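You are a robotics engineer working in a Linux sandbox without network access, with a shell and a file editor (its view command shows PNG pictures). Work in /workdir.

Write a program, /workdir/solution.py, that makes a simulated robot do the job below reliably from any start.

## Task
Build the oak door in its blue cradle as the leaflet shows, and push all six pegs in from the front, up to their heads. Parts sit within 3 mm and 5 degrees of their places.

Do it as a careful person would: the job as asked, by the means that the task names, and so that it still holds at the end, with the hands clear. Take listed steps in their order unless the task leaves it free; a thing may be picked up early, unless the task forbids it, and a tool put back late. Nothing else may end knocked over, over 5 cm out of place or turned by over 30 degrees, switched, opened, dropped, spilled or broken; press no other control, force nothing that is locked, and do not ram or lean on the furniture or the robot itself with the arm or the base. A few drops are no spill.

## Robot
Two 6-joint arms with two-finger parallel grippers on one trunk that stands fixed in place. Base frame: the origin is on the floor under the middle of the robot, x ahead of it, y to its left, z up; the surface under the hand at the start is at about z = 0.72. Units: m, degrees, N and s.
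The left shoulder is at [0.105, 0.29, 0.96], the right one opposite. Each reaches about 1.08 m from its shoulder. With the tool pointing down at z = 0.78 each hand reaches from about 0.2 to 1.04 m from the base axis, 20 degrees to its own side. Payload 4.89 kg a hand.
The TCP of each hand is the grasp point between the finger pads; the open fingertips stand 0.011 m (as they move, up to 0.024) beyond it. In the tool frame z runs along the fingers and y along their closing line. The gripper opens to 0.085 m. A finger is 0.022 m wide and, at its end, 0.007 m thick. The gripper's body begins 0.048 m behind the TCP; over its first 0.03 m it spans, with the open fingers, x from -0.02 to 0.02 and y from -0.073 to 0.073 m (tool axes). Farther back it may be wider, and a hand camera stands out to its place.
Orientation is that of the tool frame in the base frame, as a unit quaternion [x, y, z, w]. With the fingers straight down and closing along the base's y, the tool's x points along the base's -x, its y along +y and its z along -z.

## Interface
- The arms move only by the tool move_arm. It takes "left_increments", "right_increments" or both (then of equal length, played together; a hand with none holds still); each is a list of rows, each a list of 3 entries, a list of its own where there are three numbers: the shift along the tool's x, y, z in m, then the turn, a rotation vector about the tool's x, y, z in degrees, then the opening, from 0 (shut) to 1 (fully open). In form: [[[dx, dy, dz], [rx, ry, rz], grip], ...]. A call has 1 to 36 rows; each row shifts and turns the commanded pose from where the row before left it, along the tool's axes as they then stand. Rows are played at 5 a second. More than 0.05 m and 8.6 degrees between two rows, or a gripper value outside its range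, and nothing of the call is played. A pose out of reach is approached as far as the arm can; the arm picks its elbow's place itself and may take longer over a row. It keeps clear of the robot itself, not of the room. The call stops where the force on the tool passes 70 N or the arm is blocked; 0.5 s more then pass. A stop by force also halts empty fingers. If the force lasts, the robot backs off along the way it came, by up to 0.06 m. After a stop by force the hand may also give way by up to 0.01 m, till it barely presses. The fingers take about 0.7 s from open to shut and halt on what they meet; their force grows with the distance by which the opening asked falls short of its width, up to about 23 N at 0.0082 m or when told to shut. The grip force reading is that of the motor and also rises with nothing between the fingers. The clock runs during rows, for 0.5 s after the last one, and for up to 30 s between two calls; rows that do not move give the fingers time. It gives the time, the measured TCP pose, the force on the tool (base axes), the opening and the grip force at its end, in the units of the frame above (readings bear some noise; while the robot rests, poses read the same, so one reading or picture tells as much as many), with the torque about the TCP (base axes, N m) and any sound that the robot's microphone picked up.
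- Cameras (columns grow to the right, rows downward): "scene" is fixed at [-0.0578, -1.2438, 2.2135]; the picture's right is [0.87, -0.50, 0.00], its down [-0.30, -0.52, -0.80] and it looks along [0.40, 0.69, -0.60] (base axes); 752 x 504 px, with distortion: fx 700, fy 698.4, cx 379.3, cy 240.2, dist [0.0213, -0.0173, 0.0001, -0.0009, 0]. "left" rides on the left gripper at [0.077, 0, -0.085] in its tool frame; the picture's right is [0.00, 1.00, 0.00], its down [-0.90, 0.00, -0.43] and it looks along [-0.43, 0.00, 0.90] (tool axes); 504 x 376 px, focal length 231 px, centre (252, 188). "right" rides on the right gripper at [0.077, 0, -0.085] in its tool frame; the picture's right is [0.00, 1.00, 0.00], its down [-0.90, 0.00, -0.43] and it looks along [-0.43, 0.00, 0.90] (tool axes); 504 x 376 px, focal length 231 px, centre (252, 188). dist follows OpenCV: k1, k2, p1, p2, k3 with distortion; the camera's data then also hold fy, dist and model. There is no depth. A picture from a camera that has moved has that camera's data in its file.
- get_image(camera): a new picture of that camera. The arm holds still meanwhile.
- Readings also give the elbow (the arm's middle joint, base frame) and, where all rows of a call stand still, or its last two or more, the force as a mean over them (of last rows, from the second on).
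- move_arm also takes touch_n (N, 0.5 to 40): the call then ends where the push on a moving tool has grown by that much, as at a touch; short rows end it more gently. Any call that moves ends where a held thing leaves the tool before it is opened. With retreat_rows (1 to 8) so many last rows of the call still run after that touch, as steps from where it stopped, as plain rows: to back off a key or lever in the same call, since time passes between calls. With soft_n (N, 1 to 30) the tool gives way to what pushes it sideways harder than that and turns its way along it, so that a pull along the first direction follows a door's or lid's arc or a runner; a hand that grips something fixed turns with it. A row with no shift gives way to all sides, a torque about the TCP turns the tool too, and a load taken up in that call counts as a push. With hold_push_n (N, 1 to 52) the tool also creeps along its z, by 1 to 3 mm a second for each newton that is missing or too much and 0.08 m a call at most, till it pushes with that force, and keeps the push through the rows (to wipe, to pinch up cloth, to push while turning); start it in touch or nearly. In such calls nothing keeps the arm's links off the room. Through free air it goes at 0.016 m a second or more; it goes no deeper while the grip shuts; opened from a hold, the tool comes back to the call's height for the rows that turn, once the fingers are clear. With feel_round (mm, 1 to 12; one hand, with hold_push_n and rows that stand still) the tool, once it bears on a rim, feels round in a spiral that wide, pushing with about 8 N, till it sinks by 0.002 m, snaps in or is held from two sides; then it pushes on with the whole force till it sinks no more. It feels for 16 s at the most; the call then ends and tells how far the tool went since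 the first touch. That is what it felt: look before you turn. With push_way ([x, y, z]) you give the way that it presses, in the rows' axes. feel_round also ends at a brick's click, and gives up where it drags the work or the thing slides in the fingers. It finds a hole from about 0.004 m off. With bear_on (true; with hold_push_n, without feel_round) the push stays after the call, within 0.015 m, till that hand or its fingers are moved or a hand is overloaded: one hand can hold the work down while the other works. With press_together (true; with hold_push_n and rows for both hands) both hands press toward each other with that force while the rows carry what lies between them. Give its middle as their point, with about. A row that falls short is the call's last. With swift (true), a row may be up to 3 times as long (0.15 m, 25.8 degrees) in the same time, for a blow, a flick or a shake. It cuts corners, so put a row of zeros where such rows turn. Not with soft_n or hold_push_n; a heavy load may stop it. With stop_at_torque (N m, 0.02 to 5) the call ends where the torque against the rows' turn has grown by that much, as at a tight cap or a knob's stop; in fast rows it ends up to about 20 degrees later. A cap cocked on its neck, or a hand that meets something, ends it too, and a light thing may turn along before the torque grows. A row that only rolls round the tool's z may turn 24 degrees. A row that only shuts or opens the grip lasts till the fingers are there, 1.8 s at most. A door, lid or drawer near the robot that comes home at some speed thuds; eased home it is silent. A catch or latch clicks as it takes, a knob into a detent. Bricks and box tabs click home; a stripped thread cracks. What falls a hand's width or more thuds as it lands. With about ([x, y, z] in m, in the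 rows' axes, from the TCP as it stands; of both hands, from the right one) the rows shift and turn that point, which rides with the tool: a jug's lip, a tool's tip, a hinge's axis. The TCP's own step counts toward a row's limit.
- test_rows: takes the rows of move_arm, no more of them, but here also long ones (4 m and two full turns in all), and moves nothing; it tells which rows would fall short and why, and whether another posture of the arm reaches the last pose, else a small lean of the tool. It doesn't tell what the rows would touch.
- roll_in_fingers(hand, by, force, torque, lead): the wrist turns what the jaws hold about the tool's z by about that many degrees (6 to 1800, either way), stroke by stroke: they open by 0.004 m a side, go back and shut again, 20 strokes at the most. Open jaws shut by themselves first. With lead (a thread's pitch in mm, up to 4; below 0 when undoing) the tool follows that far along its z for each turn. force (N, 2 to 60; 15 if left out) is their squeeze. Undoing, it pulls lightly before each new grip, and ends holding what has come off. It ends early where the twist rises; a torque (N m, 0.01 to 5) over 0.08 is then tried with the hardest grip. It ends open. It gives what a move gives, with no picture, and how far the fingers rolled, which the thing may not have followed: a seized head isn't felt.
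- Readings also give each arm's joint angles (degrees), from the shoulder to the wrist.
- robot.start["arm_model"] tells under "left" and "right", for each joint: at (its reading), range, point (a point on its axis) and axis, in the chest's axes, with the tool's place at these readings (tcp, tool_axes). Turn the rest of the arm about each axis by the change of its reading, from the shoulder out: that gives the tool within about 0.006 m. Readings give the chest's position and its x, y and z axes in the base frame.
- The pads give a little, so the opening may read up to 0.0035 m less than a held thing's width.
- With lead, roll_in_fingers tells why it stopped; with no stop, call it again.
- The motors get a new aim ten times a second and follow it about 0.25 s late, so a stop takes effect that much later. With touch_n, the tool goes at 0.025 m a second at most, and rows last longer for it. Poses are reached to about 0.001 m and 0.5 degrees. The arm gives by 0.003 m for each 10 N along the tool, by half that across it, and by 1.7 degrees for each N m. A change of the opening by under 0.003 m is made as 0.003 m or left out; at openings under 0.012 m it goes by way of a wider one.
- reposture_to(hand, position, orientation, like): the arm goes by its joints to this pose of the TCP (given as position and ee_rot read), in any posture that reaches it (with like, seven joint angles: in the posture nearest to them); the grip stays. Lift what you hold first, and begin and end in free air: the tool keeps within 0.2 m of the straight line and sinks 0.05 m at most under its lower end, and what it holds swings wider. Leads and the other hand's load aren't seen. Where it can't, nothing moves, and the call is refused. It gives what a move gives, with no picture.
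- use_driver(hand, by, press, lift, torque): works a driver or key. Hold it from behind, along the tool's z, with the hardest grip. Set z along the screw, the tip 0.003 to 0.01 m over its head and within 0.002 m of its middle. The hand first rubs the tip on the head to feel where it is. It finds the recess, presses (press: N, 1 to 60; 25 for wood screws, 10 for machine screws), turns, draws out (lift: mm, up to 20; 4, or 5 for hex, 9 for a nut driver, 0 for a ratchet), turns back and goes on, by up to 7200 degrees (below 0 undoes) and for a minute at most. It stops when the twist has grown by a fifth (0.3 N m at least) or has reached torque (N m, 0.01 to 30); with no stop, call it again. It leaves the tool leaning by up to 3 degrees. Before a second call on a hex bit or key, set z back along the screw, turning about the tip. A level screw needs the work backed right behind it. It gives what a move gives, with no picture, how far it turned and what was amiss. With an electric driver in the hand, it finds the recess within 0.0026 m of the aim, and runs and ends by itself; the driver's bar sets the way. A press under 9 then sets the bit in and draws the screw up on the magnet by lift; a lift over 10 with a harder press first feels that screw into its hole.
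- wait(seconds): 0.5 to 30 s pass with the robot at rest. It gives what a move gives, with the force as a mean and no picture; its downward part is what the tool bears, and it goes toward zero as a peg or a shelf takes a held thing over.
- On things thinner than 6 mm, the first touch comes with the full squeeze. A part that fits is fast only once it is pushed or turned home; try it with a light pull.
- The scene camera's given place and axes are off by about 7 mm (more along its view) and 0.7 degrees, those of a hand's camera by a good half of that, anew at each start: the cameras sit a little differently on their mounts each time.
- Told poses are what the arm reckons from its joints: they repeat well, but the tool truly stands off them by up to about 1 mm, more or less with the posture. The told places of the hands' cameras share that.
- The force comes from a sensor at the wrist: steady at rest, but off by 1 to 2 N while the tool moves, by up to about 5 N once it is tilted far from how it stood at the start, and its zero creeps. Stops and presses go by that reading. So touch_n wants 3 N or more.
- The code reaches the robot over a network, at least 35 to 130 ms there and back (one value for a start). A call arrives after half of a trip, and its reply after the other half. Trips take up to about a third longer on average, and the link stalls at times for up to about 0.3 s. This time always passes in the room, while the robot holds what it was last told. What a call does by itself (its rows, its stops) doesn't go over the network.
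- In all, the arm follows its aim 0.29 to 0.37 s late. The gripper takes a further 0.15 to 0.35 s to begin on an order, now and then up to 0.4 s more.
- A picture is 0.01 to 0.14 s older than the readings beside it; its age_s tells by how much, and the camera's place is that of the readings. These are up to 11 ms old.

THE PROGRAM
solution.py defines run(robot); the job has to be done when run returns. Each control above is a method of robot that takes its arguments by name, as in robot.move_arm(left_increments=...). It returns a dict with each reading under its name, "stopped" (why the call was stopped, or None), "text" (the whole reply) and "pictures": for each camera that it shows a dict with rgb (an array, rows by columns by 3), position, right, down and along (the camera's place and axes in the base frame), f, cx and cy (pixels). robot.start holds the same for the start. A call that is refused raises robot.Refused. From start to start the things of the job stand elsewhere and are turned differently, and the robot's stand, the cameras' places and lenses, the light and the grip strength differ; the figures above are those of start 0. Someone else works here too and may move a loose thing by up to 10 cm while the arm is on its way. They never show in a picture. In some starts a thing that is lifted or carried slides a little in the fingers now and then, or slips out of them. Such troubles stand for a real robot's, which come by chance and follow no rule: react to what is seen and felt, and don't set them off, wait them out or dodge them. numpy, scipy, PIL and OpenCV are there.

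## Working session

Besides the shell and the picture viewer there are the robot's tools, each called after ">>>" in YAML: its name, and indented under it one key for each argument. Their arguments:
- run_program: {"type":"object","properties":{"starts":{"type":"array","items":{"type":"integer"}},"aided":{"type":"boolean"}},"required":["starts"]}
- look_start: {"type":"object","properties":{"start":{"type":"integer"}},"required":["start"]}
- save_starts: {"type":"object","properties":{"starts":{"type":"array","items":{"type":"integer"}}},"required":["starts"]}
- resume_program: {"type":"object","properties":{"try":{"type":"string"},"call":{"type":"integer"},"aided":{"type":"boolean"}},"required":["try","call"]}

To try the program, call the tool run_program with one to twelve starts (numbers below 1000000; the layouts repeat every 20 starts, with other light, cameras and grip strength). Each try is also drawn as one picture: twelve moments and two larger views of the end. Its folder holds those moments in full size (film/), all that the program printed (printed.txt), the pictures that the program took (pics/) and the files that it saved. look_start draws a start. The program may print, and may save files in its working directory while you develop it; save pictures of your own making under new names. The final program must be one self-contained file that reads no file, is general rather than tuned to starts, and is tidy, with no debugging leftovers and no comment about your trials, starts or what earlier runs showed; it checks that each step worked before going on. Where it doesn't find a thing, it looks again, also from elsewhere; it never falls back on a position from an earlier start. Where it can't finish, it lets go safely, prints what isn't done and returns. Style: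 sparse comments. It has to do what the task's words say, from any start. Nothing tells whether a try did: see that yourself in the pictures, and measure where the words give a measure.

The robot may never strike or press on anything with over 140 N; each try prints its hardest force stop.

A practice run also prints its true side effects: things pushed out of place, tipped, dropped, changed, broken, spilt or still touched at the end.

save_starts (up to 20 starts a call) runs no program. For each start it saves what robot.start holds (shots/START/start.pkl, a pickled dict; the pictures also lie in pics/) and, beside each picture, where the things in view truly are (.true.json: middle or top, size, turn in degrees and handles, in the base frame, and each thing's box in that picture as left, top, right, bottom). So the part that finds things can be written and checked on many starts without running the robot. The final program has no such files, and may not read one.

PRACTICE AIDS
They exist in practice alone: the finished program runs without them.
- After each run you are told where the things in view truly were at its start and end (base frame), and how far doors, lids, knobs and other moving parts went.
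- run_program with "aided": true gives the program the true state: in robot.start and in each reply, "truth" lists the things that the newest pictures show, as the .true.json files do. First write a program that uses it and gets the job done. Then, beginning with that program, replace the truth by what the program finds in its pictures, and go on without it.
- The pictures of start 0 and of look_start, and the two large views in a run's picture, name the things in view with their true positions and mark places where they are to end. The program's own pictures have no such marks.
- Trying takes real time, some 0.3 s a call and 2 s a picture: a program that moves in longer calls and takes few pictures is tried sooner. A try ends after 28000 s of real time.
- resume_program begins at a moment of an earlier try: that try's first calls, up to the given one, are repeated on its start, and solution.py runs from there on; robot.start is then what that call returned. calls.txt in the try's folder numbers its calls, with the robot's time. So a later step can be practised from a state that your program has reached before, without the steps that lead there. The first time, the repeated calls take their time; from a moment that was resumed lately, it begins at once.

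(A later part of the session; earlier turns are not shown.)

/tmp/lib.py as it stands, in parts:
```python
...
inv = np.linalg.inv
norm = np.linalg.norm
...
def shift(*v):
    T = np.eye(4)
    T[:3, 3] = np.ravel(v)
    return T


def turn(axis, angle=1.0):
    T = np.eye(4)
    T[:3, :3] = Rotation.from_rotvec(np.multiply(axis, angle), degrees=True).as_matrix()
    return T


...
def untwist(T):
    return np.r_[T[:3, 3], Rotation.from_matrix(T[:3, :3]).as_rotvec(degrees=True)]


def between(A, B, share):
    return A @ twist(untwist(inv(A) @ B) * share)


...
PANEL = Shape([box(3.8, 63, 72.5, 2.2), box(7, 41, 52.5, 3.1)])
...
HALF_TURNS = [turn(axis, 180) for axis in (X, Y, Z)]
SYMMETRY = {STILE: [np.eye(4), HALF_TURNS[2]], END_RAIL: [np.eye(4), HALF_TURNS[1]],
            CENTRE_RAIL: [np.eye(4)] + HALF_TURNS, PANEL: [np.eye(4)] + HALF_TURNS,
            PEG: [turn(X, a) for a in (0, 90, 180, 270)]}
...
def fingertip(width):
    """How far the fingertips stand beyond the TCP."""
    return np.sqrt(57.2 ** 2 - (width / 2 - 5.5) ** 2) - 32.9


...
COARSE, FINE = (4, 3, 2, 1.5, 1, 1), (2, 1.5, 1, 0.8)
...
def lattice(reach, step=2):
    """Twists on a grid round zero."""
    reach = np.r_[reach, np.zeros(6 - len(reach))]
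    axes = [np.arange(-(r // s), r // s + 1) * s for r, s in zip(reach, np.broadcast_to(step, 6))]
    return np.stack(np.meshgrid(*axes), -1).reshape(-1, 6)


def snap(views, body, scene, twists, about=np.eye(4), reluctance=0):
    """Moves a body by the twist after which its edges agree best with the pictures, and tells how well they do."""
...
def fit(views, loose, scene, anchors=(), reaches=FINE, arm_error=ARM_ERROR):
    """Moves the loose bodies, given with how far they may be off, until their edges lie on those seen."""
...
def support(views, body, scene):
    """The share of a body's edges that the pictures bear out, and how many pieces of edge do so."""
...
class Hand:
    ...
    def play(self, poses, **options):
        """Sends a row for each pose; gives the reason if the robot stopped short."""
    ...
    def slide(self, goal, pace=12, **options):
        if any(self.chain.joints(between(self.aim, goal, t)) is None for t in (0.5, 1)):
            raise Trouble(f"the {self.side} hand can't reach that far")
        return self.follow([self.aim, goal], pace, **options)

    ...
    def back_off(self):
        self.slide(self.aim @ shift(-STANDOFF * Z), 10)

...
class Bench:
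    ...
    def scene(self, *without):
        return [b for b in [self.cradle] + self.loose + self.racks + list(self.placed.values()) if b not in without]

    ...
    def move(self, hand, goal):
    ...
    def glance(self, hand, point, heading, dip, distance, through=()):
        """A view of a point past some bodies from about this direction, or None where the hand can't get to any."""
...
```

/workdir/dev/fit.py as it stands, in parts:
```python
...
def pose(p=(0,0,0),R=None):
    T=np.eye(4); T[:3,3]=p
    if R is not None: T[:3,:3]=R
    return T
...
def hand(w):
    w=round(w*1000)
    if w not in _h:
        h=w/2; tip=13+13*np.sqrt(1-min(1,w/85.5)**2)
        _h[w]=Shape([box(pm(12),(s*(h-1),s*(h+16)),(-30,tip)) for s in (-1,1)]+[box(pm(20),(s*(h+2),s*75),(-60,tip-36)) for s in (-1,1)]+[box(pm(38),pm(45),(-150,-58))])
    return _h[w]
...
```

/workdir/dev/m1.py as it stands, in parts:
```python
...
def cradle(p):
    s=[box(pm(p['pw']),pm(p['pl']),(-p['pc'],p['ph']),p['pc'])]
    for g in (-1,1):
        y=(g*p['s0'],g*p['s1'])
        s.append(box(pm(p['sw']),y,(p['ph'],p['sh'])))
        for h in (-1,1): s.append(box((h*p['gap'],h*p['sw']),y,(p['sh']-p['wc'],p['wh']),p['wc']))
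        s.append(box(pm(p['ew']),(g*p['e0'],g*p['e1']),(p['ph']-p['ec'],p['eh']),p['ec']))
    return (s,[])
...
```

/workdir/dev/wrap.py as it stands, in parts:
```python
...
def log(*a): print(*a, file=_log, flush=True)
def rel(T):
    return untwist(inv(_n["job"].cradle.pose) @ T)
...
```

```bash
cd /workdir; cat dev/wrap.py dev/res.py dev/dev.sh dev/mk.sh dev/ed.py dev/t7.py dev/sum.sh dev/lg.sh; ls runs/018_start24; cat solution.py | tail -40
```

```text
# ======== development logging
import pickle, traceback, time, os
np.set_printoptions(suppress=True, linewidth=220, precision=2)
_log = open("log.txt", "w"); _n = {"calls": 0, "fit": 0, "job": None, "t0": time.time()}
NM = {STILE: "stile", END_RAIL: "end", CENTRE_RAIL: "centre", PANEL: "panel", PEG: "peg", CRADLE: "cradle"}
def log(*a): print(*a, file=_log, flush=True)
def rel(T):
    return untwist(inv(_n["job"].cradle.pose) @ T)
class Spy:
    def __init__(s, r): s.r = r; s.start = r.start; s.Refused = r.Refused
    def __getattr__(s, k):
        def f(**kw):
            _n["calls"] += 1; rep = getattr(s.r, k)(**kw); _n["rep"] = rep
            if "truth" in rep and k == "get_image": _n["truth"] = rep["truth"]
            return rep
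        return f
_play = Hand.play
def play(self, poses, **o):
    try: st = _play(self, poses, **o)
    except Trouble: log("   #%d lost at" % _n["calls"], rel(self.pose)[:3].round(0), _n["rep"]["stopped"], "of", len(poses), "thud" * ("thud" in _n["rep"]["text"])); raise
    rep = _n["rep"]
    snd = [l for l in rep["text"].split("\n") if any(w in l.lower() for w in ("sound", "heard", "click", "thud"))]
    log("   #%d t%.0f %s n%d" % (_n["calls"], rep["clock"], self.side[0], len(poses)), "at", rel(self.pose)[:3].round(1), "err", (self.pose - poses[-1])[:3, 3].round(1),
        "%.1f°" % norm(untwist(inv(self.pose) @ poses[-1])[3:]), "F", self.force.round(1), "w%.1f" % self.width, o or "", (st or "")[:90], *snd)
    return st
Hand.play = play
def overlay(view, bodies, scene, sc=2):
    im = cv2.resize(view.image.astype(np.uint8)[:, :, ::-1], None, fx=sc, fy=sc, interpolation=cv2.INTER_CUBIC)
    for i, b in enumerate(bodies):
        P, D = view.outline(b, scene)
        a, c = [(view.project(P + q * .25 * D) + .5) * sc - .5 for q in (-1, 1)]
        for p, q in zip(a, c): cv2.line(im, tuple((p * 16).astype(int)), tuple((q * 16).astype(int)), (0, 255, 0) if i == 0 else (255, 255, 0), 1, cv2.LINE_AA, 4)
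    return cv2.rotate(im, cv2.ROTATE_180)
SHAPES = {v: k for k, v in list(globals().items()) if isinstance(v, Shape)}
def pack(views, bodies):
    return dict(views=[dict(rgb=v.image.astype(np.uint8), f=v.focal, c=v.centre, side=int(v.mount is _n["job"].hands[1].mount), mount=v.mount.pose, hands=[b.pose for b in v.hands], w=v.widths) for v in views],
                bodies=[(SHAPES.get(b.shape), b.pose) for b in bodies])
_look = Hand.look
def look(self, *a):
    v = _look(self, *a); v.widths = [round(h.width) for h in (self, self.other)]; return v
Hand.look = look
_fit = fit
def fit(views, loose, scene, anchors=(), *a, **kw):
    job = _n["job"]
    if not job.seen or _n.get("quiet") or len(views) > 3: return _fit(views, loose, scene, anchors, *a, **kw)
    _n["fit"] += 1; before = {b: b.pose for b in list(loose) + [v.hand for v in views]}
    everything = list(dict.fromkeys(list(loose) + list(anchors) + scene)); data = pack(views, everything); data.update(n=len(loose), anchors=len(anchors), sig=list(loose.values()))
    pickle.dump(data, open("fit%03d.pkl" % _n["fit"], "wb"))
    out = _fit(views, loose, scene, anchors, *a, **kw)
    for b in loose:
        if b.shape and b is list(loose)[0]: log("  fit%03d" % _n["fit"], NM.get(b.shape), rel(b.pose).round(1), "moved", np.r_[(b.pose - before[b])[:3, 3], untwist(inv(before[b]) @ b.pose)[3:]].round(1), "sup", np.round([support([v], b, scene) for v in views], 2).tolist())
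    if 0: log("         views moved", *[np.r_[(v.hand.pose - before[v.hand])[:3, 3], untwist(inv(before[v.hand]) @ v.hand.pose)[3:]].round(2) for v in views])
    for i, v in enumerate(views): cv2.imwrite("fit%03d_%d.jpg" % (_n["fit"], i), overlay(v, [b for b in list(loose) + list(anchors) if b.shape], list(loose)[:1] + scene))
    return out
_pick = Job.pick
def pick(self, part, plan):
    G = part.pose @ inv(plan.hold)
    log("== pick", NM[part.shape], plan.hand.side, "giver" * bool(plan.hand.other.load), "cost %.1f w%.0f z" % (plan.cost, plan.width), G[:3, 2], "cam", G[:3, 0], "real %.0fs" % (time.time() - _n["t0"]))
    return _pick(self, part, plan)
Job.pick = pick
_place = Job.place
def place(self, hand, step):
    G = self.goal(step) @ inv(hand.hold); log("== place", step.name, hand.side, "z", G[:3, 2], "cam", G[:3, 0]); return _place(self, hand, step)
Job.place = place
_fif = Job.find_in_fingers
def fif(self, hand, views):
    b = hand.load.pose; pads = hand.pose @ shift((fingertip(hand.width) - 8) * Z); out = _fif(self, hand, views)
    log("  slid", untwist(inv(pads) @ hand.load.pose @ inv(b) @ pads)[[0, 2, 4]].round(1), "views", len(views)); return out
Job.find_in_fingers = fif
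_insert = Job.insert
def insert(self, hand, step, aside):
    ok = _insert(self, hand, step, aside); log("  INSERT", step.name, "ok" if ok else "MISS", "goal", rel(self.goal(step))[:3].round(1), "part", rel(hand.load.pose)[:3].round(1)); return ok
Job.insert = insert
_check = Job.check
def check(self, step, part, views):
    _check(self, step, part, views); log("  CHECK", step.name, "ok" if step in self.placed else "BAD", untwist(inv(self.goal(step)) @ part.pose).round(1))
Job.check = check
def dump_state(job, name):
    st = dict(cradle=job.cradle.pose.tolist(), loose=[(SHAPES[b.shape], b.pose.tolist()) for b in job.loose], racks=[(SHAPES[b.shape], b.pose.tolist()) for b in job.racks],
              placed={s.name: b.pose.tolist() for s, b in job.placed.items()}, call=_n["calls"],
              hands=[dict(mount=h.mount.pose.tolist(), aim=h.aim.tolist(), opening=h.opening, brink=h.brink, load=job.loose.index(h.load) if h.load else None, hold=None if h.hold is None else h.hold.tolist()) for h in job.hands])
    pickle.dump(st, open(name, "wb"))
_advance = Job.advance
def advance(self, step):
    dump_state(self, "state%03d.pkl" % _n["calls"]); return _advance(self, step)
Job.advance = advance
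_tour = Job.tour
def tour(self, *a):
    dump_state(self, "state%03d.pkl" % _n["calls"]) if self.loose else None
    v = _tour(self, *a); _n["tours"] = _n.get("tours", 0) + 1; d = pack(v, self.scene()); d["truth"] = _n.get("truth"); pickle.dump(d, open("tour%d.pkl" % _n["tours"], "wb")); return v
Job.tour = tour
_hfind = Hunt.find
def hfind(self, part, known):
    ok = _hfind(self, part, known); log("  HUNT", NM[part.shape], ok, "tour", _n["tours"], rel(part.pose)[:3].round(0), "up", part.pose[2, :3], "sup %.2f agree %.2f" % (support(self.views, part, known)[0], self.agreement(part.shape, part.pose[None])[0])); return ok
Hunt.find = hfind
def note(name):
    f = getattr(Job, name)
    def g(self, *a, **k):
        log("== " + name, "real %.0fs" % (time.time() - _n["t0"])); out = f(self, *a, **k)
        if out is not None: log("  ", name, "->", out)
        return out
    setattr(Job, name, g)
for name in ("hand_over", "set_down", "take_stock", "looks_seated", "scoop", "drag", "inspect"):
    if hasattr(Job, name): note(name)
DROPS = {} #DROPS
_travel = Hand.travel
def travel(self, route):
    job = _n["job"]; steps = job.due(); key = steps[0].name if steps else None
    if self.load and key in DROPS and key not in _n and route:
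        _n[key] = 1
        if _n["rng"].random() < DROPS[key]:
            path = [self.aim] + sum((p for p, _ in route), []); end = path[-1]; k = int(_n["rng"].integers(max(1, len(path) // 5), len(path)))
            self.follow(path[:k + 1], 25); log("  DROP", key, "from", rel(self.load.pose)[:3].round(0))
            part, self.load = self.load, None; self.opening = self.width + 8
            self.follow(path[k:k + 6] + path[min(k + 5, len(path) - 1):][:1], 12); self.play([self.aim] * 5); self.opening = 0; self.play([self.aim] * 4)
            self.load = part; self.mind_load(""); self.load.pose = self.pose @ self.hold
            return self.travel(self.route(end, job.obstacles()))
    return _travel(self, route)
Hand.travel = travel
_init = Job.__init__
def init(self, robot): _n["job"] = self; _n["rng"] = np.random.default_rng(int(robot.start["pictures"]["left"]["rgb"].sum())); _init(self, robot)
Job.__init__ = init
_trouble = Trouble.__init__
def trouble(self, *a): log("!! TROUBLE", *a); Exception.__init__(self, *a)
Trouble.__init__ = trouble
_run = run
def run(robot):
    try: _run(Spy(robot))
    except Exception: log(traceback.format_exc()); print(traceback.format_exc()[-300:])
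    log("done real %.0fs" % (time.time() - _n["t0"]))
import sys,pickle,subprocess
# res.py RUN CALL [script] : solution.py resumes with the state saved at that call
run,call=sys.argv[1:3]; subprocess.run(['sh','dev/mk.sh'])
st=pickle.load(open(f'runs/{run}/state{int(call):03d}.pkl','rb'))
s=pickle.load(open(f'shots/{int(run.split("start")[1])%20}/start.pkl','rb'))
st['arm_model']=s['arm_model']; st['chest']=list(map(float,s['chest position']))
for h in st['hands']: h['brink']=float(h['brink']); h['opening']=float(h['opening'])
src=open('/tmp/lib.py').read()+open('dev/wrap.py').read()+'\n_ST='+repr(st)+'''
def experiment(job): job.build()
def run(robot):
    spy=Spy(robot); st=_ST; _n["calls"]=st["call"]
    pic=dict(position=[0,0,0],right=X,down=Y,along=Z,rgb=np.zeros(3))
    spy.start={**robot.start,"arm_model":st["arm_model"],"chest position":st["chest"],"pictures":dict(left=pic,right=pic)}
    job=Job(spy); job.seen=True; job.cradle.pose=np.array(st['cradle'])
    mk=lambda L:[Body(globals()[n],np.array(p)) for n,p in L]
    job.loose,job.racks=mk(st['loose']),mk(st['racks']); job.placed={s:Body(s.shape,np.array(st['placed'][s.name])) for s in STEPS if s.name in st['placed']}
    for h,d in zip(job.hands,st['hands']):
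        h.mount.pose=np.array(d['mount']); h.aim=np.array(d['aim']); h.opening=d['opening']; h.brink=d['brink']
        if d['load'] is not None: h.load=job.loose[d['load']]; h.hold=np.array(d['hold'])
    try: experiment(job)
    except Exception: log(traceback.format_exc()); print(traceback.format_exc()[-400:])
    dump_state(job,"state%03d.pkl" % _n["calls"]); log("done real %.0fs call %d" % (time.time() - _n["t0"],_n["calls"]))
'''+(open(sys.argv[3]).read() if len(sys.argv)>3 else '')
open('solution.py','w').write(src); exec(compile(src,'s','exec'),{})
cd /workdir; sh dev/mk.sh; cat /tmp/lib.py dev/wrap.py | sed "s/^DROPS = {} #DROPS/DROPS = ${1:-dict()}/" > solution.py; python3 -c "exec(open('/tmp/lib.py').read())"
cd /workdir; cat src/[a-z]_*.py > /tmp/lib.py
def sub(path,a,b,n=1):
    s=open(path).read(); assert s.count(a)>=1,(path,a); open(path,'w').write(s.replace(a,b) if n==0 else s.replace(a,b,n))
def cut(path,a,b,new):
    s=open(path).read(); i=s.index(a); j=len(s) if b is None else s.index(b,i); open(path,'w').write(s[:i]+new+s[j:])
A,B,C,D,E,F,G,H=['/workdir/src/'+n for n in 'a_shapes.py b_arm.py c_vision.py d_hand.py e_find.py f_steps.py g_bench.py h_job.py'.split()]
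exec(open('/workdir/dev/ld.py').read())
class R: pass
def world(k):
    robot=R(); robot.start=pickle.load(open(f'/workdir/shots/{k}/start.pkl','rb'))
    job=Job(robot); C=job.cradle.pose=trueC(k); job.seen=True
    for t in json.load(open(f'/workdir/shots/{k}/pics/000_left.true.json'))['things']:
        if 'stile' in t['name']: job.loose.append(Body(STILE,shift(np.array(t['centre'])*1000+.5*Z)@turn(Z,t['yaw']+90)@turn(Y,t['tilt'])))
    for sh,p in [(END_RAIL,(-180,290,103)),(END_RAIL,(-80,290,103)),(CENTRE_RAIL,(20,290,103)),(PANEL,(-50,-320,78.5)),(PANEL,(30,-320,78.5))]+[(PEG,(-149.3,-425+38*i,33)) for i in range(6)]:
        job.loose.append(Body(sh,C@shift(p)@turn(Y,-4*(sh is PEG)))); job.racks.append(Body(RACKS[sh],C@shift(p)))
    for h in job.hands: h.brink=C[0,3]-250
    return job
OUT=[]
def play(self,poses,**o):
    self.aim=self.pose=poses[-1]; q=self.chain.joints(self.pose); self.angles=self.angles if q is None else q
    if self.opening>0: self.width=self.opening
    else: self.width=self.want
    if self.load: self.load.pose=self.pose@self.hold
    if o.get('touch_n') and self.load and self.sj.step_out is not None: pass
Hand.play=play; Hand.look=lambda self,*a: 'view'
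snap=lambda *a,**k:1; fit=lambda *a,**k:None; support=lambda *a:(1,1)
Job.measure=lambda *a:1; Job.find_in_fingers=lambda *a:None
class FV:
    def __init__(s,h): s.hand=Body(None,h.pose)
Hand.look=lambda self,*a: FV(self)
_pick=Job.pick
def pick(self,part,plan):
    plan.hand.want=plan.width; plan.hand.sj=self; self.step_out=None; OUT.append('%s%s%.1f'%('>'*bool(plan.hand.other.load),plan.hand.side[0],plan.cost)); return _pick(self,part,plan)
Job.pick=pick
def insert(self,hand,step,aside): hand.play([self.seat(step,hand.hold)]); return True
Job.insert=insert
_w=Job.witness
def witness(self,hand,step):
    v=_w(self,hand,step); OUT.append('' if len(v)>1 else '(NONE)'); return v
Job.witness=witness
_sd=Job.set_down
def sd(self,*a): OUT.append('DOWN'); return _sd(self,*a)
Job.set_down=sd
def dry(job,n=60):
    for h in job.hands: job.park(h)
    for _ in range(n):
        steps=job.due(); done=len(job.placed)
        if not steps: break
        try: job.advance(steps)
        except Trouble as e: OUT.append(steps[0].name+' !! '+str(e)); break
        if len(job.placed)>done: OUT.append('|')
if __name__=='__main__':
  for k in map(int,sys.argv[1:]):
    job=world(k); t=time.time(); OUT.clear(); dry(job)
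    print(k,' '.join(filter(None,OUT)),round(time.time()-t,1),flush=True)
#!/bin/bash
for d in "$@"; do echo "## $d $(tail -1 $d/log.txt)"; grep -v "^    [a-z_~^]" $d/log.txt | awk '/^== pick/{p=$3" "$4; if($5=="giver") print "  handover "p} /slid/{s=$0; gsub(/[\[\]]/," ",s); split(s,a," "); if (a[2]^2+a[3]^2>16||a[4]^2>36) print "  ["p"]" $0} /MISS|BAD|TROUBLE|lost at|Error|Refused|thud|HUNT|DROP|== (set_down|scoop|drag)|seated -> False|stopped in row.*(block|passed)/{print "  ["p"] " $0} /CHECK.* ok/{n++} END{print "  placed",n}' | grep -v "slipped out" | sed 's/  */ /g; s/stopped in row.*measured one//' | cut -c1-130; done
#!/bin/bash
grep -v "^ *File\|^    [a-z_~^]\|^ *[~^]*$\|^Traceback\|^<run\|^$" $1/log.txt | sed 's/stopped in row \([0-9]*\) ([a-z]* hand): the force on the tool changed.*/TOUCH \1/; s/{.touch_n.: \([0-9]*\)}/t\1/; s/  */ /g' | cut -c1-190
a.jpg
calls.txt
film
film.png
fit001.pkl
fit001_0.jpg
fit001_1.jpg
log.txt
pics
printed.txt
solution.py
state219.pkl
Hand.travel = travel
_init = Job.__init__
def init(self, robot): _n["job"] = self; _n["rng"] = np.random.default_rng(int(robot.start["pictures"]["left"]["rgb"].sum())); _init(self, robot)
Job.__init__ = init
_trouble = Trouble.__init__
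def trouble(self, *a): log("!! TROUBLE", *a); Exception.__init__(self, *a)
Trouble.__init__ = trouble
_run = run
def run(robot):
    try: _run(Spy(robot))
    except Exception: log(traceback.format_exc()); print(traceback.format_exc()[-300:])
    log("done real %.0fs" % (time.time() - _n["t0"]))

_ST={'cradle': [[0.9999988296881492, 0.0015298487752505529, 1.360353970069465e-05, 890.2838639051927], [-0.0015298490048056214, 0.999998829637854, 1.6880293523024098e-05, -150.63873526306685], [-1.357769948325467e-05, -1.6901085129489486e-05, 0.9999999997649996, 720.5592249741613], [0.0, 0.0, 0.0, 1.0]], 'loose': [('STILE', [[-0.9959319423406753, -0.09002491804603417, 0.003883343447944919, 676.9136670035122], [-0.09003018604743794, 0.9959383100188579, -0.0012034272081297055, -141.87825682489432], [-0.003759232074982823, -0.001548149729962814, -0.9999917356691607, 743.2926483784258], [0.0, 0.0, 0.0, 1.0]]), ('PEG', [[0.9975749624052673, 0.002127182201256641, -0.06956773302337987, 740.8539386864076], [-0.0020910545093885, 0.9999976384302524, 0.00059213592834866, -385.6526735560465], [0.06956882831533365, -0.00044523005461474856, 0.9975770546163489, 753.8283546780473], [0.0, 0.0, 0.0, 1.0]]), ('PEG', [[0.997616865021525, -0.00018638793265872511, -0.06899678169424438, 740.8426428404176], [0.0002245505451291403, 0.9999998260842854, 0.0005453516773350087, -423.5812204186608], [0.06899666804764805, -0.0005595452956187808, 0.9976167333737865, 753.8022953776012], [0.0, 0.0, 0.0, 1.0]]), ('PEG', [[0.9974691504108125, 0.0013200740909178857, -0.07108833507071442, 740.6237472052627], [-0.001223469940762436, 0.999998268117336, 0.001402456285406095, -461.5693720580767], [0.0710900633002653, -0.0013119324383944542, 0.997469037982253, 753.9204758162653], [0.0, 0.0, 0.0, 1.0]]), ('PEG', [[0.9975995522031947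, 0.001692854046931582, -0.06922620666452739, 740.2056243425026], [-0.0014634200717563905, 0.9999932680878745, 0.003364844814426526, -575.3377695859818], [0.06923143683094879, -0.003255460659780721, 0.9975953138072644, 754.2935110019629], [0.0, 0.0, 0.0, 1.0]]), ('PEG', [[0.9975020752722009, -0.005700048957083203, -0.0704068126642461, 740.7457272608137], [0.005522455733070615, 0.9999810606103109, -0.0027167818007913652, -499.53072903869435], [0.07042096499145452, 0.0023211769781062404, 0.9975146614597239, 753.8622077072599], [0.0, 0.0, 0.0, 1.0]]), ('PEG', [[0.9975671722971652, -0.0017762164681131205, -0.06968918000735812, 740.63231809841], [0.0018797861372817444, 0.999997224126543, 0.0014206137010097607, -537.567223389454], [0.06968646324156251, -0.0015481583471392809, 0.9975677420840224, 754.1472612285307], [0.0, 0.0, 0.0, 1.0]]), ('PANEL', [[-0.06503792473692796, -0.07692686258284517, -0.9949132254418341, 784.691814073861], [-0.006432229249607038, 0.9970357371669158, -0.0766704978391689, -95.52189599958491], [0.9978620619969453, 0.0014130198815013766, -0.06533994644947527, 732.0413685597733], [0.0, 0.0, 0.0, 1.0]])], 'racks': [('RAIL_RACK', [[0.9999986441388036, 0.0016467141155391146, 7.292205031806066e-06, 810.8831082667823], [-0.0016467141549872581, 0.9999986441507093, 5.4069358196203825e-06, 139.5833284462503], [-7.283291467139064e-06, -5.418936665812856e-06, 0.9999999999587944, 823.742664913156], [0.0, 0.0, 0.0, 1.0]]), ('RAIL_RACK', [[0.9999986441388036, 0.0016467141155391146, 7.292205031806066e-06, 710.7582252323608], [-0.0016467141549872581, 0.9999986441507093, 5.4069358196203825e-06, 139.9640601622942], [-7.283291467139064e-06, -5.418936665812856e-06, 0.9999999999587944, 823.5306293874847], [0.0, 0.0, 0.0, 1.0]]), ('RAIL_RACK', [[0.9999986441388036, 0.0016467141155391146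, 7.292205031806066e-06, 910.733463799009], [-0.0016467141549872581, 0.9999986441507093, 5.4069358196203825e-06, 139.22734011855468], [-7.283291467139064e-06, -5.418936665812856e-06, 0.9999999999587944, 823.9969123081509], [0.0, 0.0, 0.0, 1.0]]), ('PEG_BLOCK', [[0.9999986441388036, 0.0016467141155391146, 7.292205031806066e-06, 740.7421596750321], [-0.0016467141549872581, 0.9999986441507093, 5.4069358196203825e-06, -385.5989887994393], [-7.283291467139064e-06, -5.418936665812856e-06, 0.9999999999587944, 753.6336280181828], [0.0, 0.0, 0.0, 1.0]]), ('PEG_BLOCK', [[0.9999986441388036, 0.0016467141155391146, 7.292205031806066e-06, 740.7547653184423], [-0.0016467141549872581, 0.9999986441507093, 5.4069358196203825e-06, -423.58020611881034], [-7.283291467139064e-06, -5.418936665812856e-06, 0.9999999999587944, 753.6061859581481], [0.0, 0.0, 0.0, 1.0]]), ('PEG_BLOCK', [[0.9999986441388036, 0.0016467141155391146, 7.292205031806066e-06, 740.5173198811475], [-0.0016467141549872581, 0.9999986441507093, 5.4069358196203825e-06, -461.5386649978267], [-7.283291467139064e-06, -5.418936665812856e-06, 0.9999999999587944, 753.8550032450194], [0.0, 0.0, 0.0, 1.0]]), ('PEG_BLOCK', [[0.9999986441388036, 0.0016467141155391146, 7.292205031806066e-06, 740.085420732433], [-0.0016467141549872581, 0.9999986441507093, 5.4069358196203825e-06, -575.4468345183575], [-7.283291467139064e-06, -5.418936665812856e-06, 0.9999999999587944, 754.1444917462438], [0.0, 0.0, 0.0, 1.0]]), ('PEG_BLOCK', [[0.9999986441388036, 0.0016467141155391146, 7.292205031806066e-06, 740.5669999541112], [-0.0016467141549872581, 0.9999986441507093, 5.4069358196203825e-06, -499.5964881941193], [-7.283291467139064e-06, -5.418936665812856e-06, 0.9999999999587944, 753.719440450275], [0.0, 0.0, 0.0, 1.0]]), ('PEG_BLOCK', [[0.9999986441388036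, 0.0016467141155391146, 7.292205031806066e-06, 740.3624456877119], [-0.0016467141549872581, 0.9999986441507093, 5.4069358196203825e-06, -537.5775446308924], [-7.283291467139064e-06, -5.418936665812856e-06, 0.9999999999587944, 754.067803120945], [0.0, 0.0, 0.0, 1.0]]), ('PANEL_RACK', [[0.9999986441388036, 0.0016467141155391146, 7.292205031806066e-06, 839.5822536645696], [-0.0016467141549872581, 0.9999986441507093, 5.4069358196203825e-06, -470.6925785738164], [-7.283291467139064e-06, -5.418936665812856e-06, 0.9999999999587944, 799.9831872458941], [0.0, 0.0, 0.0, 1.0]]), ('PANEL_RACK', [[0.9999986441388036, 0.0016467141155391146, 7.292205031806066e-06, 919.5140105044665], [-0.0016467141549872581, 0.9999986441507093, 5.4069358196203825e-06, -470.92894834040294], [-7.283291467139064e-06, -5.418936665812856e-06, 0.9999999999587944, 799.7047663780245], [0.0, 0.0, 0.0, 1.0]])], 'placed': {'lower stile': [[0.999997818604501, 0.0016706991901202725, 0.0012536149551512883, 890.2949709788516], [-0.0016705223379304384, 0.9999985945792855, -0.00014210760948755216, -150.5659156985974], [-0.0012538506123629426, 0.00014001310770890855, 0.9999992041271695, 793.079080496818], [0.0, 0.0, 0.0, 1.0]], 'left rail': [[0.9999986735855169, 0.001599807528377719, 0.00030568460662055476, 890.5427859566757], [-0.001599865767860087, 0.9999987020931653, 0.00019037202759433216, 7.1209881549920775], [-0.00030537965126747695, -0.00019086082942001165, 0.999999935157704, 880.7220269766995], [0.0, 0.0, 0.0, 1.0]], 'right rail': [[-0.9999989040953473, -0.0014645617182235543, 0.0002164880536745143, 890.1026502353825], [0.001464570272498052, -0.9999989267417542, 3.936059249743942e-05, -308.14364005148195], [0.00021643017530994737, 3.967761132974562e-05, 0.9999999757918328, 880.5099418307279], [0.0, 0.0, 0.0, 1.0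]], 'centre rail': [[0.9999965400583456, 0.001389661545896991, -0.0022335425059419097, 890.3661832216114], [-0.001389499227742085, 0.999999031890947, 7.422307692819935e-05, -150.68951610023132], [0.002233643488585014, -7.111931453354847e-05, 0.9999975028862867, 880.6618965553149], [0.0, 0.0, 0.0, 1.0]], 'left panel': [[0.9999975729694867, 0.0015404296421401664, -0.0015751608342086123, 890.5128386208289], [-0.0015349641668651053, 0.9999928183520078, 0.003465130504737953, -72.40931320928615], [0.0015804873117013529, -0.003462704279322925, 0.9999927558432271, 881.1559799575613], [0.0, 0.0, 0.0, 1.0]]}, 'call': 199, 'hands': [{'mount': [[0.007632139919494273, -0.9008722397025284, -0.43401723257677216, 77.6421548345472], [0.9999683740857639, 0.005905094368705278, 0.00532735288590744, 2.517225563119112], [-0.002236351610003029, -0.4340441654876236, 0.9008888173007974, -84.83775697742405], [0.0, 0.0, 0.0, 1.0]], 'aim': [[-0.9999977500038438, -0.001499997875003703, 0.0014999978750037102, 379.975000000022], [-0.001499997875003703, 0.999998875001922, 1.1249980781150125e-06, 440.32500000001187], [-0.00149999787500371, -1.1249980781419744e-06, -0.999998875001922, 1109.1750000000002], [0.0, 0.0, 0.0, 1.0]], 'opening': 20.0, 'brink': 640.2841564831554, 'load': None, 'hold': [[-0.5259020694070572, -0.00041454332739943327, -0.8505450261727509, 43.32088044451325], [-0.0005087964462615047, 0.9999998556347869, -0.00017279057432059556, 0.07225999171075159], [0.8505449750128163, 0.00034188336609285896, -0.5259022044032643, 34.02712122119169], [0.0, 0.0, 0.0, 1.0]]}, {'mount': [[0.005291745650511, -0.9027485087531353, -0.4301361730568135, 76.7331116598819], [0.9999755898551863, 0.0028145476828618657, 0.006395155597276107, -0.6589591483755876], [-0.00456257840949312, -0.4301595149073558, 0.9027413664017648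, -83.90912874997834], [0.0, 0.0, 0.0, 1.0]], 'aim': [[-0.999994375028828, 0.001502243613502141, 0.0029988622558322574, 379.075000000022], [0.0014977436365645155, 0.9999977500115312, -0.0015022436135021275, -439.30000000001183], [-0.0030011122443010705, -0.0014977436365645018, -0.999994375028828, 1112.1750000000002], [0.0, 0.0, 0.0, 1.0]], 'opening': 20.0, 'brink': 640.2841564831554, 'load': None, 'hold': [[0.0004793451529086089, -0.8196582040979126, -0.5728526849751243, 21.725507789118012], [-0.9999989231011798, 0.0004017008056663944, -0.0014115356685370042, 0.36004886794387403], [0.001387092176175854, 0.5728527446835247, -0.8196571288556252, 46.0194322586226], [0.0, 0.0, 0.0, 1.0]]}], 'arm_model': {'left': {'at': [27.31, 19.44, 0.0, 74.48, 93.91, 89.99, 27.3], 'range': [[-170.0, 170.0], [-95.0, 112.0], [0.0, 0.0], [2.0, 164.0], [-66.0, 273.0], [-170.0, 170.0], [-175.0, 175.0]], 'point': [[0.06, 0.42, 0.0], [-0.0033, 0.2974, 0.0], [-0.0033, 0.2974, 0.0], [0.1825, 0.3489, 0.4008], [0.53, 0.1695, 0.3739], [0.4717, 0.0566, 0.3739], [0.5606, 0.0107, 0.2739]], 'axis': [[0.0, 0.0, -1.0], [0.4588, 0.8886, 0.0], [0.0, 0.0, 0.0], [0.4588, 0.8886, 0.0], [-0.4588, -0.8886, 0.0], [0.8886, -0.4588, -0.0003], [0.0004, 0.0, 1.0]], 'slides': [False, False, False, False, False, False, False], 'tcp': [0.5605, 0.0107, 0.1318], 'tool_axes': [[-1.0, 0.0001, 0.0004], [0.0001, 1.0, 0.0], [-0.0004, 0.0, -1.0]]}, 'right': {'at': [-14.73, -13.17, 0.0, 122.02, 108.86, 90.02, -14.8], 'range': [[-170.0, 170.0], [-95.0, 112.0], [0.0, 0.0], [2.0, 164.0], [-66.0, 273.0], [-170.0, 170.0], [-175.0, 175.0]], 'point': [[0.06, -0.42, 0.0], [0.0951, -0.2865, 0.0], [0.0951, -0.2865, 0.0], [-0.0319, -0.3886, 0.4138], [0.3269, -0.483, 0.2872], [0.3592, -0.3601, 0.2872], [0.4559, -0.3856, 0.1872]], 'axis': [[0.0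, 0.0, 1.0], [0.2543, 0.9671, 0.0], [0.0, 0.0, 0.0], [0.2543, 0.9671, 0.0], [-0.2543, -0.9671, 0.0], [-0.9671, 0.2543, -0.0001], [0.0, -0.0005, -1.0]], 'slides': [False, False, False, False, False, False, False], 'tcp': [0.4559, -0.3857, 0.0451], 'tool_axes': [[-1.0, -0.0012, 0.0], [-0.0012, 1.0, -0.0005], [0.0, -0.0005, -1.0]]}}, 'chest': [0.0, 0.0002, 0.96]}
def experiment(job): job.build()
def run(robot):
    spy=Spy(robot); st=_ST; _n["calls"]=st["call"]
    pic=dict(position=[0,0,0],right=X,down=Y,along=Z,rgb=np.zeros(3))
    spy.start={**robot.start,"arm_model":st["arm_model"],"chest position":st["chest"],"pictures":dict(left=pic,right=pic)}
    job=Job(spy); job.seen=True; job.cradle.pose=np.array(st['cradle'])
    mk=lambda L:[Body(globals()[n],np.array(p)) for n,p in L]
    job.loose,job.racks=mk(st['loose']),mk(st['racks']); job.placed={s:Body(s.shape,np.array(st['placed'][s.name])) for s in STEPS if s.name in st['placed']}
    for h,d in zip(job.hands,st['hands']):
        h.mount.pose=np.array(d['mount']); h.aim=np.array(d['aim']); h.opening=d['opening']; h.brink=d['brink']
        if d['load'] is not None: h.load=job.loose[d['load']]; h.hold=np.array(d['hold'])
    try: experiment(job)
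    except Exception: log(traceback.format_exc()); print(traceback.format_exc()[-400:])
    dump_state(job,"state%03d.pkl" % _n["calls"]); log("done real %.0fs call %d" % (time.time() - _n["t0"],_n["calls"]))
def shot(job,hand,name):
    v=hand.look(); cv2.imwrite(name+".jpg",overlay(v,[b for b in job.loose if b.shape is PANEL],job.scene())); return v
def experiment(job):
    L,R=job.hands; C=job.cradle.pose
    panel=[p for p in job.loose if p.shape is PANEL][0]; stile=[p for p in job.loose if p.shape is STILE][0]
    log(rel(panel.pose),rel(stile.pose))
    job.pick(stile,job.pickings(stile,job.any_plans(STILE,job.hands))[0]); h=job.holder()
    goal=C@shift(-290,60,22.5)@HALF_TURNS[1]
    goal=min((goal@s for s in SYMMETRY[STILE]),key=lambda g:norm(untwist(inv(stile.pose)@g)[3:]))
    tool=goal@inv(h.hold); job.move(h,shift(40*Z)@tool); h.slide(shift(6*Z)@tool,6,touch_n=5); h.slide(shift(-15*Z)@h.aim,2,touch_n=4); job.release(h)
    job.withdraw(h); job.park(h)
    v=job.glance(L,panel.pose[:3,3],0,60,300); cv2.imwrite("a.jpg",overlay(v,[panel,stile],job.scene()))
```

```bash
cd /workdir; export OMP_NUM_THREADS=1 OPENBLAS_NUM_THREADS=1; sh dev/mk.sh; cp -r src /tmp/src_v5; (python3 dev/t7.py 0 1 2 3 & python3 dev/t7.py 4 5 6 13; wait) 2>&1 | cut -c1-300
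```

```text
Traceback (most recent call last):
  File "/workdir/dev/t7.py", line 48, in <module>
    job=world(k); t=time.time(); OUT.clear(); dry(job)
                                              ~~~^^^^^
  File "/workdir/dev/t7.py", line 43, in dry
    try: job.advance(steps)
         ~~~~~~~~~~~^^^^^^^
  File "<string>", line 1621, in advance
  File "<string>", line 1552, in place
  File "<string>", line 1527, in line_up
  File "<string>", line 1518, in locate
  File "<string>", line 947, in turn_right
  File "<string>", line 561, in hollowness
AttributeError: 'FV' object has no attribute 'shows'
Traceback (most recent call last):
  File "/workdir/dev/t7.py", line 48, in <module>
    job=world(k); t=time.time(); OUT.clear(); dry(job)
                                              ~~~^^^^^
  File "/workdir/dev/t7.py", line 43, in dry
    try: job.advance(steps)
         ~~~~~~~~~~~^^^^^^^
  File "<string>", line 1621, in advance
  File "<string>", line 1552, in place
  File "<string>", line 1527, in line_up
  File "<string>", line 1518, in locate
  File "<string>", line 947, in turn_right
  File "<string>", line 561, in hollowness
AttributeError: 'FV' object has no attribute 'shows'
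```

View /workdir/runs/018_start24/a.jpg

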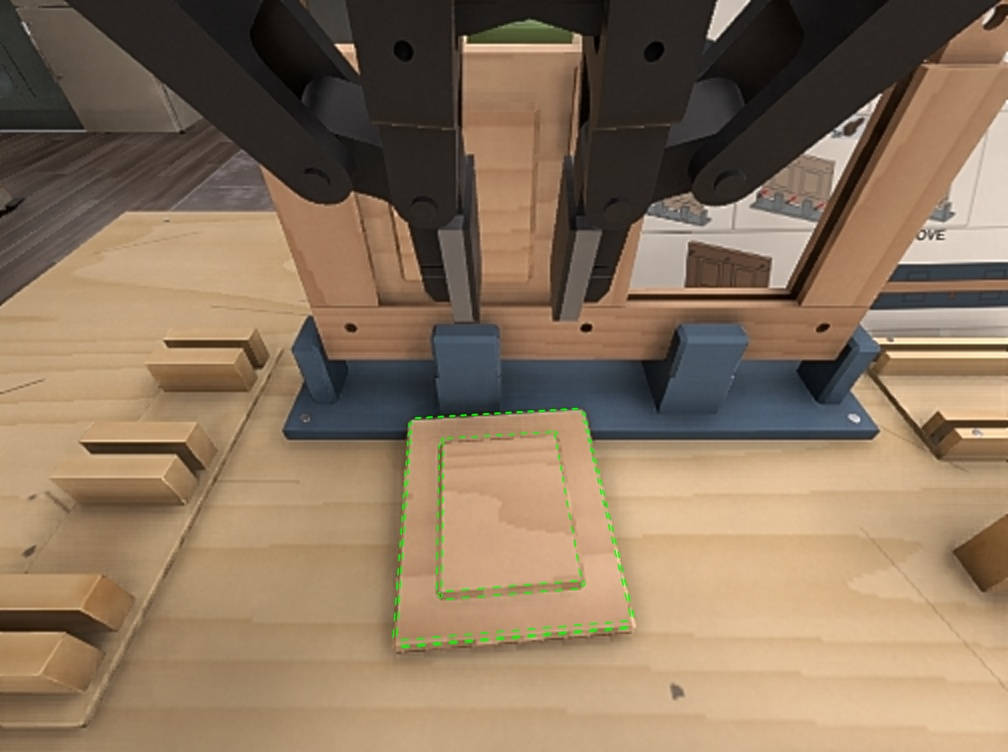

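```bash
cd /workdir; export OMP_NUM_THREADS=1 OPENBLAS_NUM_THREADS=1; sed -i 's/^Job.measure=lambda \*a:1;/turn_right=lambda *a:None; Job.measure=lambda *a:1;/' dev/t7.py; (python3 dev/t7.py 0 1 2 3 & python3 dev/t7.py 4 5 6 13; wait) 2>&1 | cut -c1-300; tail -3 runs/018_start24/calls.txt | cut -c1-200; tail -5 runs/018_start24/log.txt | cut -c1-200
```

```text
4 r0.3 | l0.0 | r6.7 | l2.0 | r6.3 | r3.0 | r2.1 | r2.5 | r2.4 | r2.4 | r2.5 | r2.4 | r2.4 | 21.4
0 l0.0 | l0.0 | l2.2 | l0.0 | l2.1 | l6.6 | l1.1 | l2.4 | l2.4 | l2.4 | l2.4 | l2.6 | l2.7 | 24.3
1 l0.0 | l0.0 | l2.9 | l0.0 | l4.7 | r4.4 | l1.0 | l2.9 | r2.8 | r2.4 | l3.3 | r2.8 | r2.4 | 19.3
5 l0.0 | l0.0 | l1.1 | l0.0 | l0.0 | l0.0 | l0.0 | l2.6 | l2.4 | l2.4 | l2.4 | l2.4 | l2.5 | 28.2
2 l0.0 | l0.0 | l2.4 | l0.0 | l0.1 | l2.5 | l0.0 | l2.4 | l2.4 | l2.5 | l2.6 | l2.7 | l2.8 | 21.8
6 l1.2 | l0.0 | l3.3 | l0.0 | l1.6 | l6.6 | l0.0 | l2.5 | l2.7 | r2.6 | l2.9 | l3.1 | r2.6 | 20.2
3 l0.0 | l0.0 | l3.6 | l0.0 | l3.7 | r0.6 >l4.3 | l1.8 | l2.4 | l2.5 | l2.6 | l2.8 | l2.9 | l3.0 | 21.0
13 l2.1 | l0.0 | l4.4 | l0.0 | l7.2 | r0.5 >l6.8 | l2.1 | l2.7 | l2.8 | r2.4 | l3.1 | l3.2 | r2.4 | 19.8
217 483.4 s move_arm
218 488.6 s move_arm
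219 488.7 s get_image
   #215 t477 r n8 at [-289.   -17.7  299.5] err [ 0.9  0.1 -0.5] 0.1° F [ 0.2 -0.6  0.8] w39.7  
   #216 t482 r n17 at [-509.2 -290.3  389.2] err [ 0.6 -0.4 -0.2] 0.2° F [ 0.5 -0.2  0.2] w39.7  
   #217 t483 r n4 at [-509.2 -290.3  389.2] err [ 0.1 -0.1 -0. ] 0.1° F [ 0.5 -0.1  0.3] w19.5  
   #218 t489 l n22 at [-153.7   51.6  217.6] err [-0.2  0.  -1. ] 0.2° F [-1.3  0.6 -0.4] w20.0  
done real 180s call 219
```

```bash
cd /workdir; cat > dev/x_drag.py <<'EOF'
def flat_frame(job, panel):
    T = max((panel.pose @ s for s in SYMMETRY[PANEL]), key=lambda T: T[2, 0] * 3 - T[0, 2])
    return T @ turn(Y, 90)      # x along the long side (away from the robot), z up
def see(job, hand, panel, name):
    v = [job.glance(hand, panel.pose[:3, 3], 0, 65, 250)]
    snap(v, panel, job.scene(), lattice((40, 40, 0, 0, 0, 20), (2, 2, 1, 1, 1, 1.5)), shift(panel.pose[:3, 3]))
    fit(v, {panel: (3, 2)}, job.scene(), [job.cradle], COARSE)
    log(name, rel(flat_frame(job, panel)), support(v, panel, job.scene()))
def drag(job, hand, panel, goal, force):
    F = flat_frame(job, panel); hand.opening = 55
    at = lambda T, h: shift(T[:3, 3]) @ turn(Z, np.degrees(np.arctan2(T[1, 0], T[0, 0]))) @ shift(0, 0, h + fingertip(55)) @ HALF_TURNS[1]
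    job.move(hand, at(F, 45)); hand.slide(at(F, 14), 6); hand.slide(at(F, 0), 2, touch_n=4)
    end = at(goal, 0); end[2, 3] = hand.aim[2, 3]
    hand.play([hand.aim] * 4, hold_push_n=force); hand.aim = hand.pose; end[2, 3] = hand.aim[2, 3]
    n = int(max(norm((end - hand.aim)[:3, 3]) / 4, norm(untwist(inv(end) @ hand.aim)[3:]) / 2)) + 1
    hand.play([between(hand.aim, end, (i + 1) / n) for i in range(n)] + [end] * 2, hold_push_n=force); log(_n["rep"]["text"])
    hand.aim = hand.pose; hand.back_off(); panel.pose = goal @ inv(F) @ panel.pose
def experiment(job):
    L, R = job.hands; C = job.cradle.pose
    panel = [p for p in job.loose if p.shape is PANEL][0]
    log(rel(flat_frame(job, panel)))
    drag(job, L, panel, C @ shift(-140, 0, 7), 10); see(job, L, panel, "A")
    drag(job, L, panel, C @ shift(-150, 20, 7) @ turn(Z, 30), 10); see(job, L, panel, "B")
    drag(job, L, panel, C @ shift(-125, 0, 7), 10); see(job, L, panel, "C")
EOF
python3 dev/res.py 018_start24 219 dev/x_drag.py
```

```text
(no output)
```

>>> resume_program:
  try: "018_start24"
  call: 219

```text
start 24: the program ran to its end; ended at 537 s after 24 calls; force stops 0; side effects: none; picture: runs/019_start24/film.png
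truly, at the start (base frame, m): grooved door stile middle [0.767, -0.119, 0.742], turned -91.0 degrees; grooved door stile middle [0.677, -0.142, 0.742], turned -85.0 degrees; end door rail middle [0.71, 0.14, 0.823], turned -90.0 degrees; centre door rail middle [0.91, 0.14, 0.823], turned -90.0 degrees; end door rail middle [0.81, 0.14, 0.823], turned -90.0 degrees; raised door panel middle [0.84, -0.47, 0.798], turned -90.0 degrees; raised door panel middle [0.92, -0.47, 0.798], turned -90.0 degrees; square headed peg middle [0.741, -0.385, 0.753], turned -90.0 degrees; square headed peg middle [0.741, -0.423, 0.753], turned -90.0 degrees; square headed peg middle [0.741, -0.461, 0.753], turned -90.0 degrees; square headed peg middle [0.741, -0.499, 0.753], turned -90.0 degrees; square headed peg middle [0.741, -0.537, 0.753], turned -90.0 degrees; square headed peg middle [0.741, -0.575, 0.753], turned -90.0 degrees
truly, at the end (base frame, m): grooved door stile middle [0.89, -0.15, 0.792], turned 90.0 degrees; grooved door stile middle [0.6, -0.09, 0.742], turned -90.0 degrees; end door rail middle [0.89, 0.007, 0.88], turned -90.0 degrees; centre door rail middle [0.89, -0.15, 0.88], turned -90.0 degrees; end door rail middle [0.89, -0.307, 0.88], turned 90.0 degrees; raised door panel middle [0.752, -0.138, 0.727], turned -94.0 degrees; raised door panel middle [0.89, -0.072, 0.879], turned -90.0 degrees; square headed peg middle [0.741, -0.385, 0.753], turned -90.0 degrees; square headed peg middle [0.741, -0.423, 0.753], turned -90.0 degrees; square headed peg middle [0.741, -0.461, 0.753], turned -90.0 degrees; square headed peg middle [0.741, -0.499, 0.753], turned -90.0 degrees; square headed peg middle [0.741, -0.537, 0.753], turned -90.0 degrees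; square headed peg middle [0.741, -0.575, 0.753], turned -90.0 degrees; door leaflet middle [1.051, -0.385, 0.853], turned -88.0 degrees
```

```bash
cd /workdir; sh dev/lg.sh runs/019_start24 | head -70; python3 - <<'EOF'
import cv2,numpy as np,glob
fs=sorted(glob.glob('/workdir/runs/019_start24/fit*.jpg')); print(fs)
cv2.imwrite('/workdir/v/a.png',np.hstack([cv2.resize(cv2.imread(f),None,fx=.6,fy=.6) for f in fs]))
EOF
```

```text
[-105.68 54.96 11.48 0.23 -3.74 4.5 ]
 #220 t491 l n6 at [-105.7 54.7 75.8] err [ 0. -0.3 -0.5] 0.2° F [-0.1 0.6 0.3] w54.7 
 #221 t493 l n8 at [-105.7 54.9 45.2] err [ 0. -0.1 -0.1] 0.2° F [0. 0.4 0.2] w54.7 
 #222 t495 l n10 at [-105.6 54.9 38.5] err [ 0.1 -0.1 7.2] 0.2° F [-0.5 0.4 0.9] w54.7 t4 TOUCH 8
 #223 t497 l n4 at [-105.4 54.1 38.1] err [ 0.2 -0.8 -0.4] 0.4° F [-1. 0. 9.1] w56.3 {'hold_push_n': 10} 
 #224 t502 l n19 at [-140.1 1.2 33.1] err [-0.1 1.2 -5. ] 1.0° F [ 1.1 2. 11.1] w56.0 {'hold_push_n': 10} 
clock: 501.7
left_position: [0.7502, -0.1492, 0.7537]
left_ee_rot: [-0.002, 1.0, 0.008, 0.0]
left_contact_force: [1.1, 2.0, 11.1]
left_mean force: [0.76, 1.88, 10.27]
left_wrist_torque: [0.33, 0.07, -0.02]
left_gripper_width: 0.056
left_grip_force: 3.3
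left_joint angles: [31.1, 72.7, 0.0, 30.6, 102.8, 90.8, 31.3]
left_elbow: [0.404, 0.2042, 1.0861]
right_position: [0.38, -0.44, 1.11]
right_ee_rot: [-0.001, 1.0, 0.001, -0.001]
right_contact_force: [-0.1, 0.3, 0.5]
right_mean force: [0.14, 0.3, 0.69]
right_wrist_torque: [-0.07, 0.01, -0.02]
right_gripper_width: 0.0195
right_grip_force: 0.1
right_joint angles: [-28.3, -27.9, 0.0, 115.5, 87.3, 90.0, -28.4]
right_elbow: [-0.1119, -0.3189, 1.3351]
left joints allow a turn about the tool's z of: [200.0, -140.0]
chest position: [-0.0003, 0.0002, 0.96]
chest axes: [[1.0, 0.0, 0.0003], [0.0, 1.0, -0.0001], [-0.0003, 0.0001, 1.0]]
 #225 t504 l n7 at [-140.4 0.6 72.3] err [-0.3 0.1 -5.8] 0.7° F [ 0.3 0.6 -0.8] w54.7 
 #226 t506 l n5 at [-147.9 -1.8 167.1] err [ 0.5 1.5 -5.1] 0.8° F [-1.1 0.4 -1.2] w54.7 
 fit001 panel [-137.6 12.7 8.3 -2.8 -89.7 -3. ] moved [-1.6 0.7 1.3 0.8 0.2 -0.1] sup [[0.66, 136.99]]
A [-137.57 12.68 8.29 0.11 0.22 -3.73] (np.float64(0.6609882510973002), np.float64(136.98959441889897))
 #228 t508 l n5 at [-137.9 12.8 71.3] err [-0.3 0.2 -1.8] 0.3° F [-0.1 0.5 0.2] w54.7 
 #229 t510 l n7 at [-138. 12.6 42.1] err [-0.4 -0. -0. ] 0.3° F [0.1 0.6 0.3] w54.7 
 #230 t512 l n10 at [-137.6 12.3 33.9] err [-0. -0.3 5.8] 0.2° F [0. 0.4 1.3] w54.7 t4 TOUCH 8
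 #231 t514 l n4 at [-137.6 11.9 33.7] err [ 0. -0.4 -0.2] 0.2° F [-2.4 1.4 10.5] w55.7 {'hold_push_n': 10} 
 #232 t518 l n19 at [-148.8 19.5 33.7] err [ 1.2 -0.5 0. ] 0.8° F [ 1.8 -0.9 9.5] w56.0 {'hold_push_n': 10} 
clock: 518.4
left_position: [0.7415, -0.1309, 0.7543]
left_ee_rot: [-0.252, 0.968, -0.002, 0.0]
left_contact_force: [1.8, -0.9, 9.5]
left_mean force: [1.75, -0.87, 10.05]
left_wrist_torque: [-0.04, -0.01, -0.19]
left_gripper_width: 0.056
left_grip_force: 2.5
left_joint angles: [30.1, 67.9, 0.0, 40.5, 108.5, 89.9, 59.3]
left_elbow: [0.397, 0.2161, 1.12]
right_position: [0.3801, -0.44, 1.1099]
right_ee_rot: [-0.001, 1.0, 0.001, -0.002]
right_contact_force: [0.0, 0.2, 0.3]
right_mean force: [0.08, 0.32, 0.39]
right_wrist_torque: [-0.04, 0.02, -0.01]
right_gripper_width: 0.0195
right_grip_force: 0.0
right_joint angles: [-28.3, -27.9, 0.0, 115.5, 87.3, 90.0, -28.4]
right_elbow: [-0.1119, -0.3189, 1.3349]
left joints allow a turn about the tool's z of: [230.0, -110.0]
chest position: [-0.0003, 0.0001, 0.96]
chest axes: [[1.0, 0.0, 0.0002], [0.0, 1.0, 0.0], [-0.0002, 0.0, 1.0]]
 #233 t520 l n7 at [-149.9 20.4 72.6] err [-1.1 0.7 -6.1] 0.5° F [ 0.3 0.5 -0.5] w54.7 
 #234 t523 l n7 at [-158.5 17.5 165.8] err [-0.1 0.8 -6.4] 0.6° F [-1.2 0.5 -1.2] w54.7 
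 fit002 panel [-120.7 5.9 6. 8.8 -88.7 9.6] moved [ 1.3 -2.1 -1. 1.2 1. 0.4] sup [[0.13, 24.83]]
B [-120.66 5.91 6.03 -0.51 0.97 11.72] (np.float64(0.13108133976672304), np.float64(24.826328134924253))
 #236 t525 l n5 at [-121.2 6.6 68.5] err [-0.5 0.6 -2.4] 0.4° F [-0.4 0.6 0.4] w54.7 
 #237 t527 l n7 at [-120.3 6.3 40. ] err [0.4 0.3 0.1] 0.4° F [-0.1 0.5 0.4] w54.7 
 #238 t529 l n10 at [-120.1 5.8 33.8] err [ 0.6 -0.2 7.9] 0.2° F [-0.5 0.7 0.8] w54.7 t4 TOUCH 7
 #239 t531 l n4 at [-120.2 5.8 33.5] err [-0.1 0. -0.3] 0.2° F [0.2 0.7 9.8] w55.7 {'hold_push_n': 10} 
 #240 t533 l n8 at [-125. 1.1 33.2] err [ 0. 1.1 -0.3] 0.5° F [-0.7 2.9 10.4] w56.0 {'hold_push_n': 10} 
clock: 533.1
left_position: [0.7653, -0.1493, 0.7538]
['/workdir/runs/019_start24/fit001_0.jpg', '/workdir/runs/019_start24/fit002_0.jpg', '/workdir/runs/019_start24/fit003_0.jpg']
```

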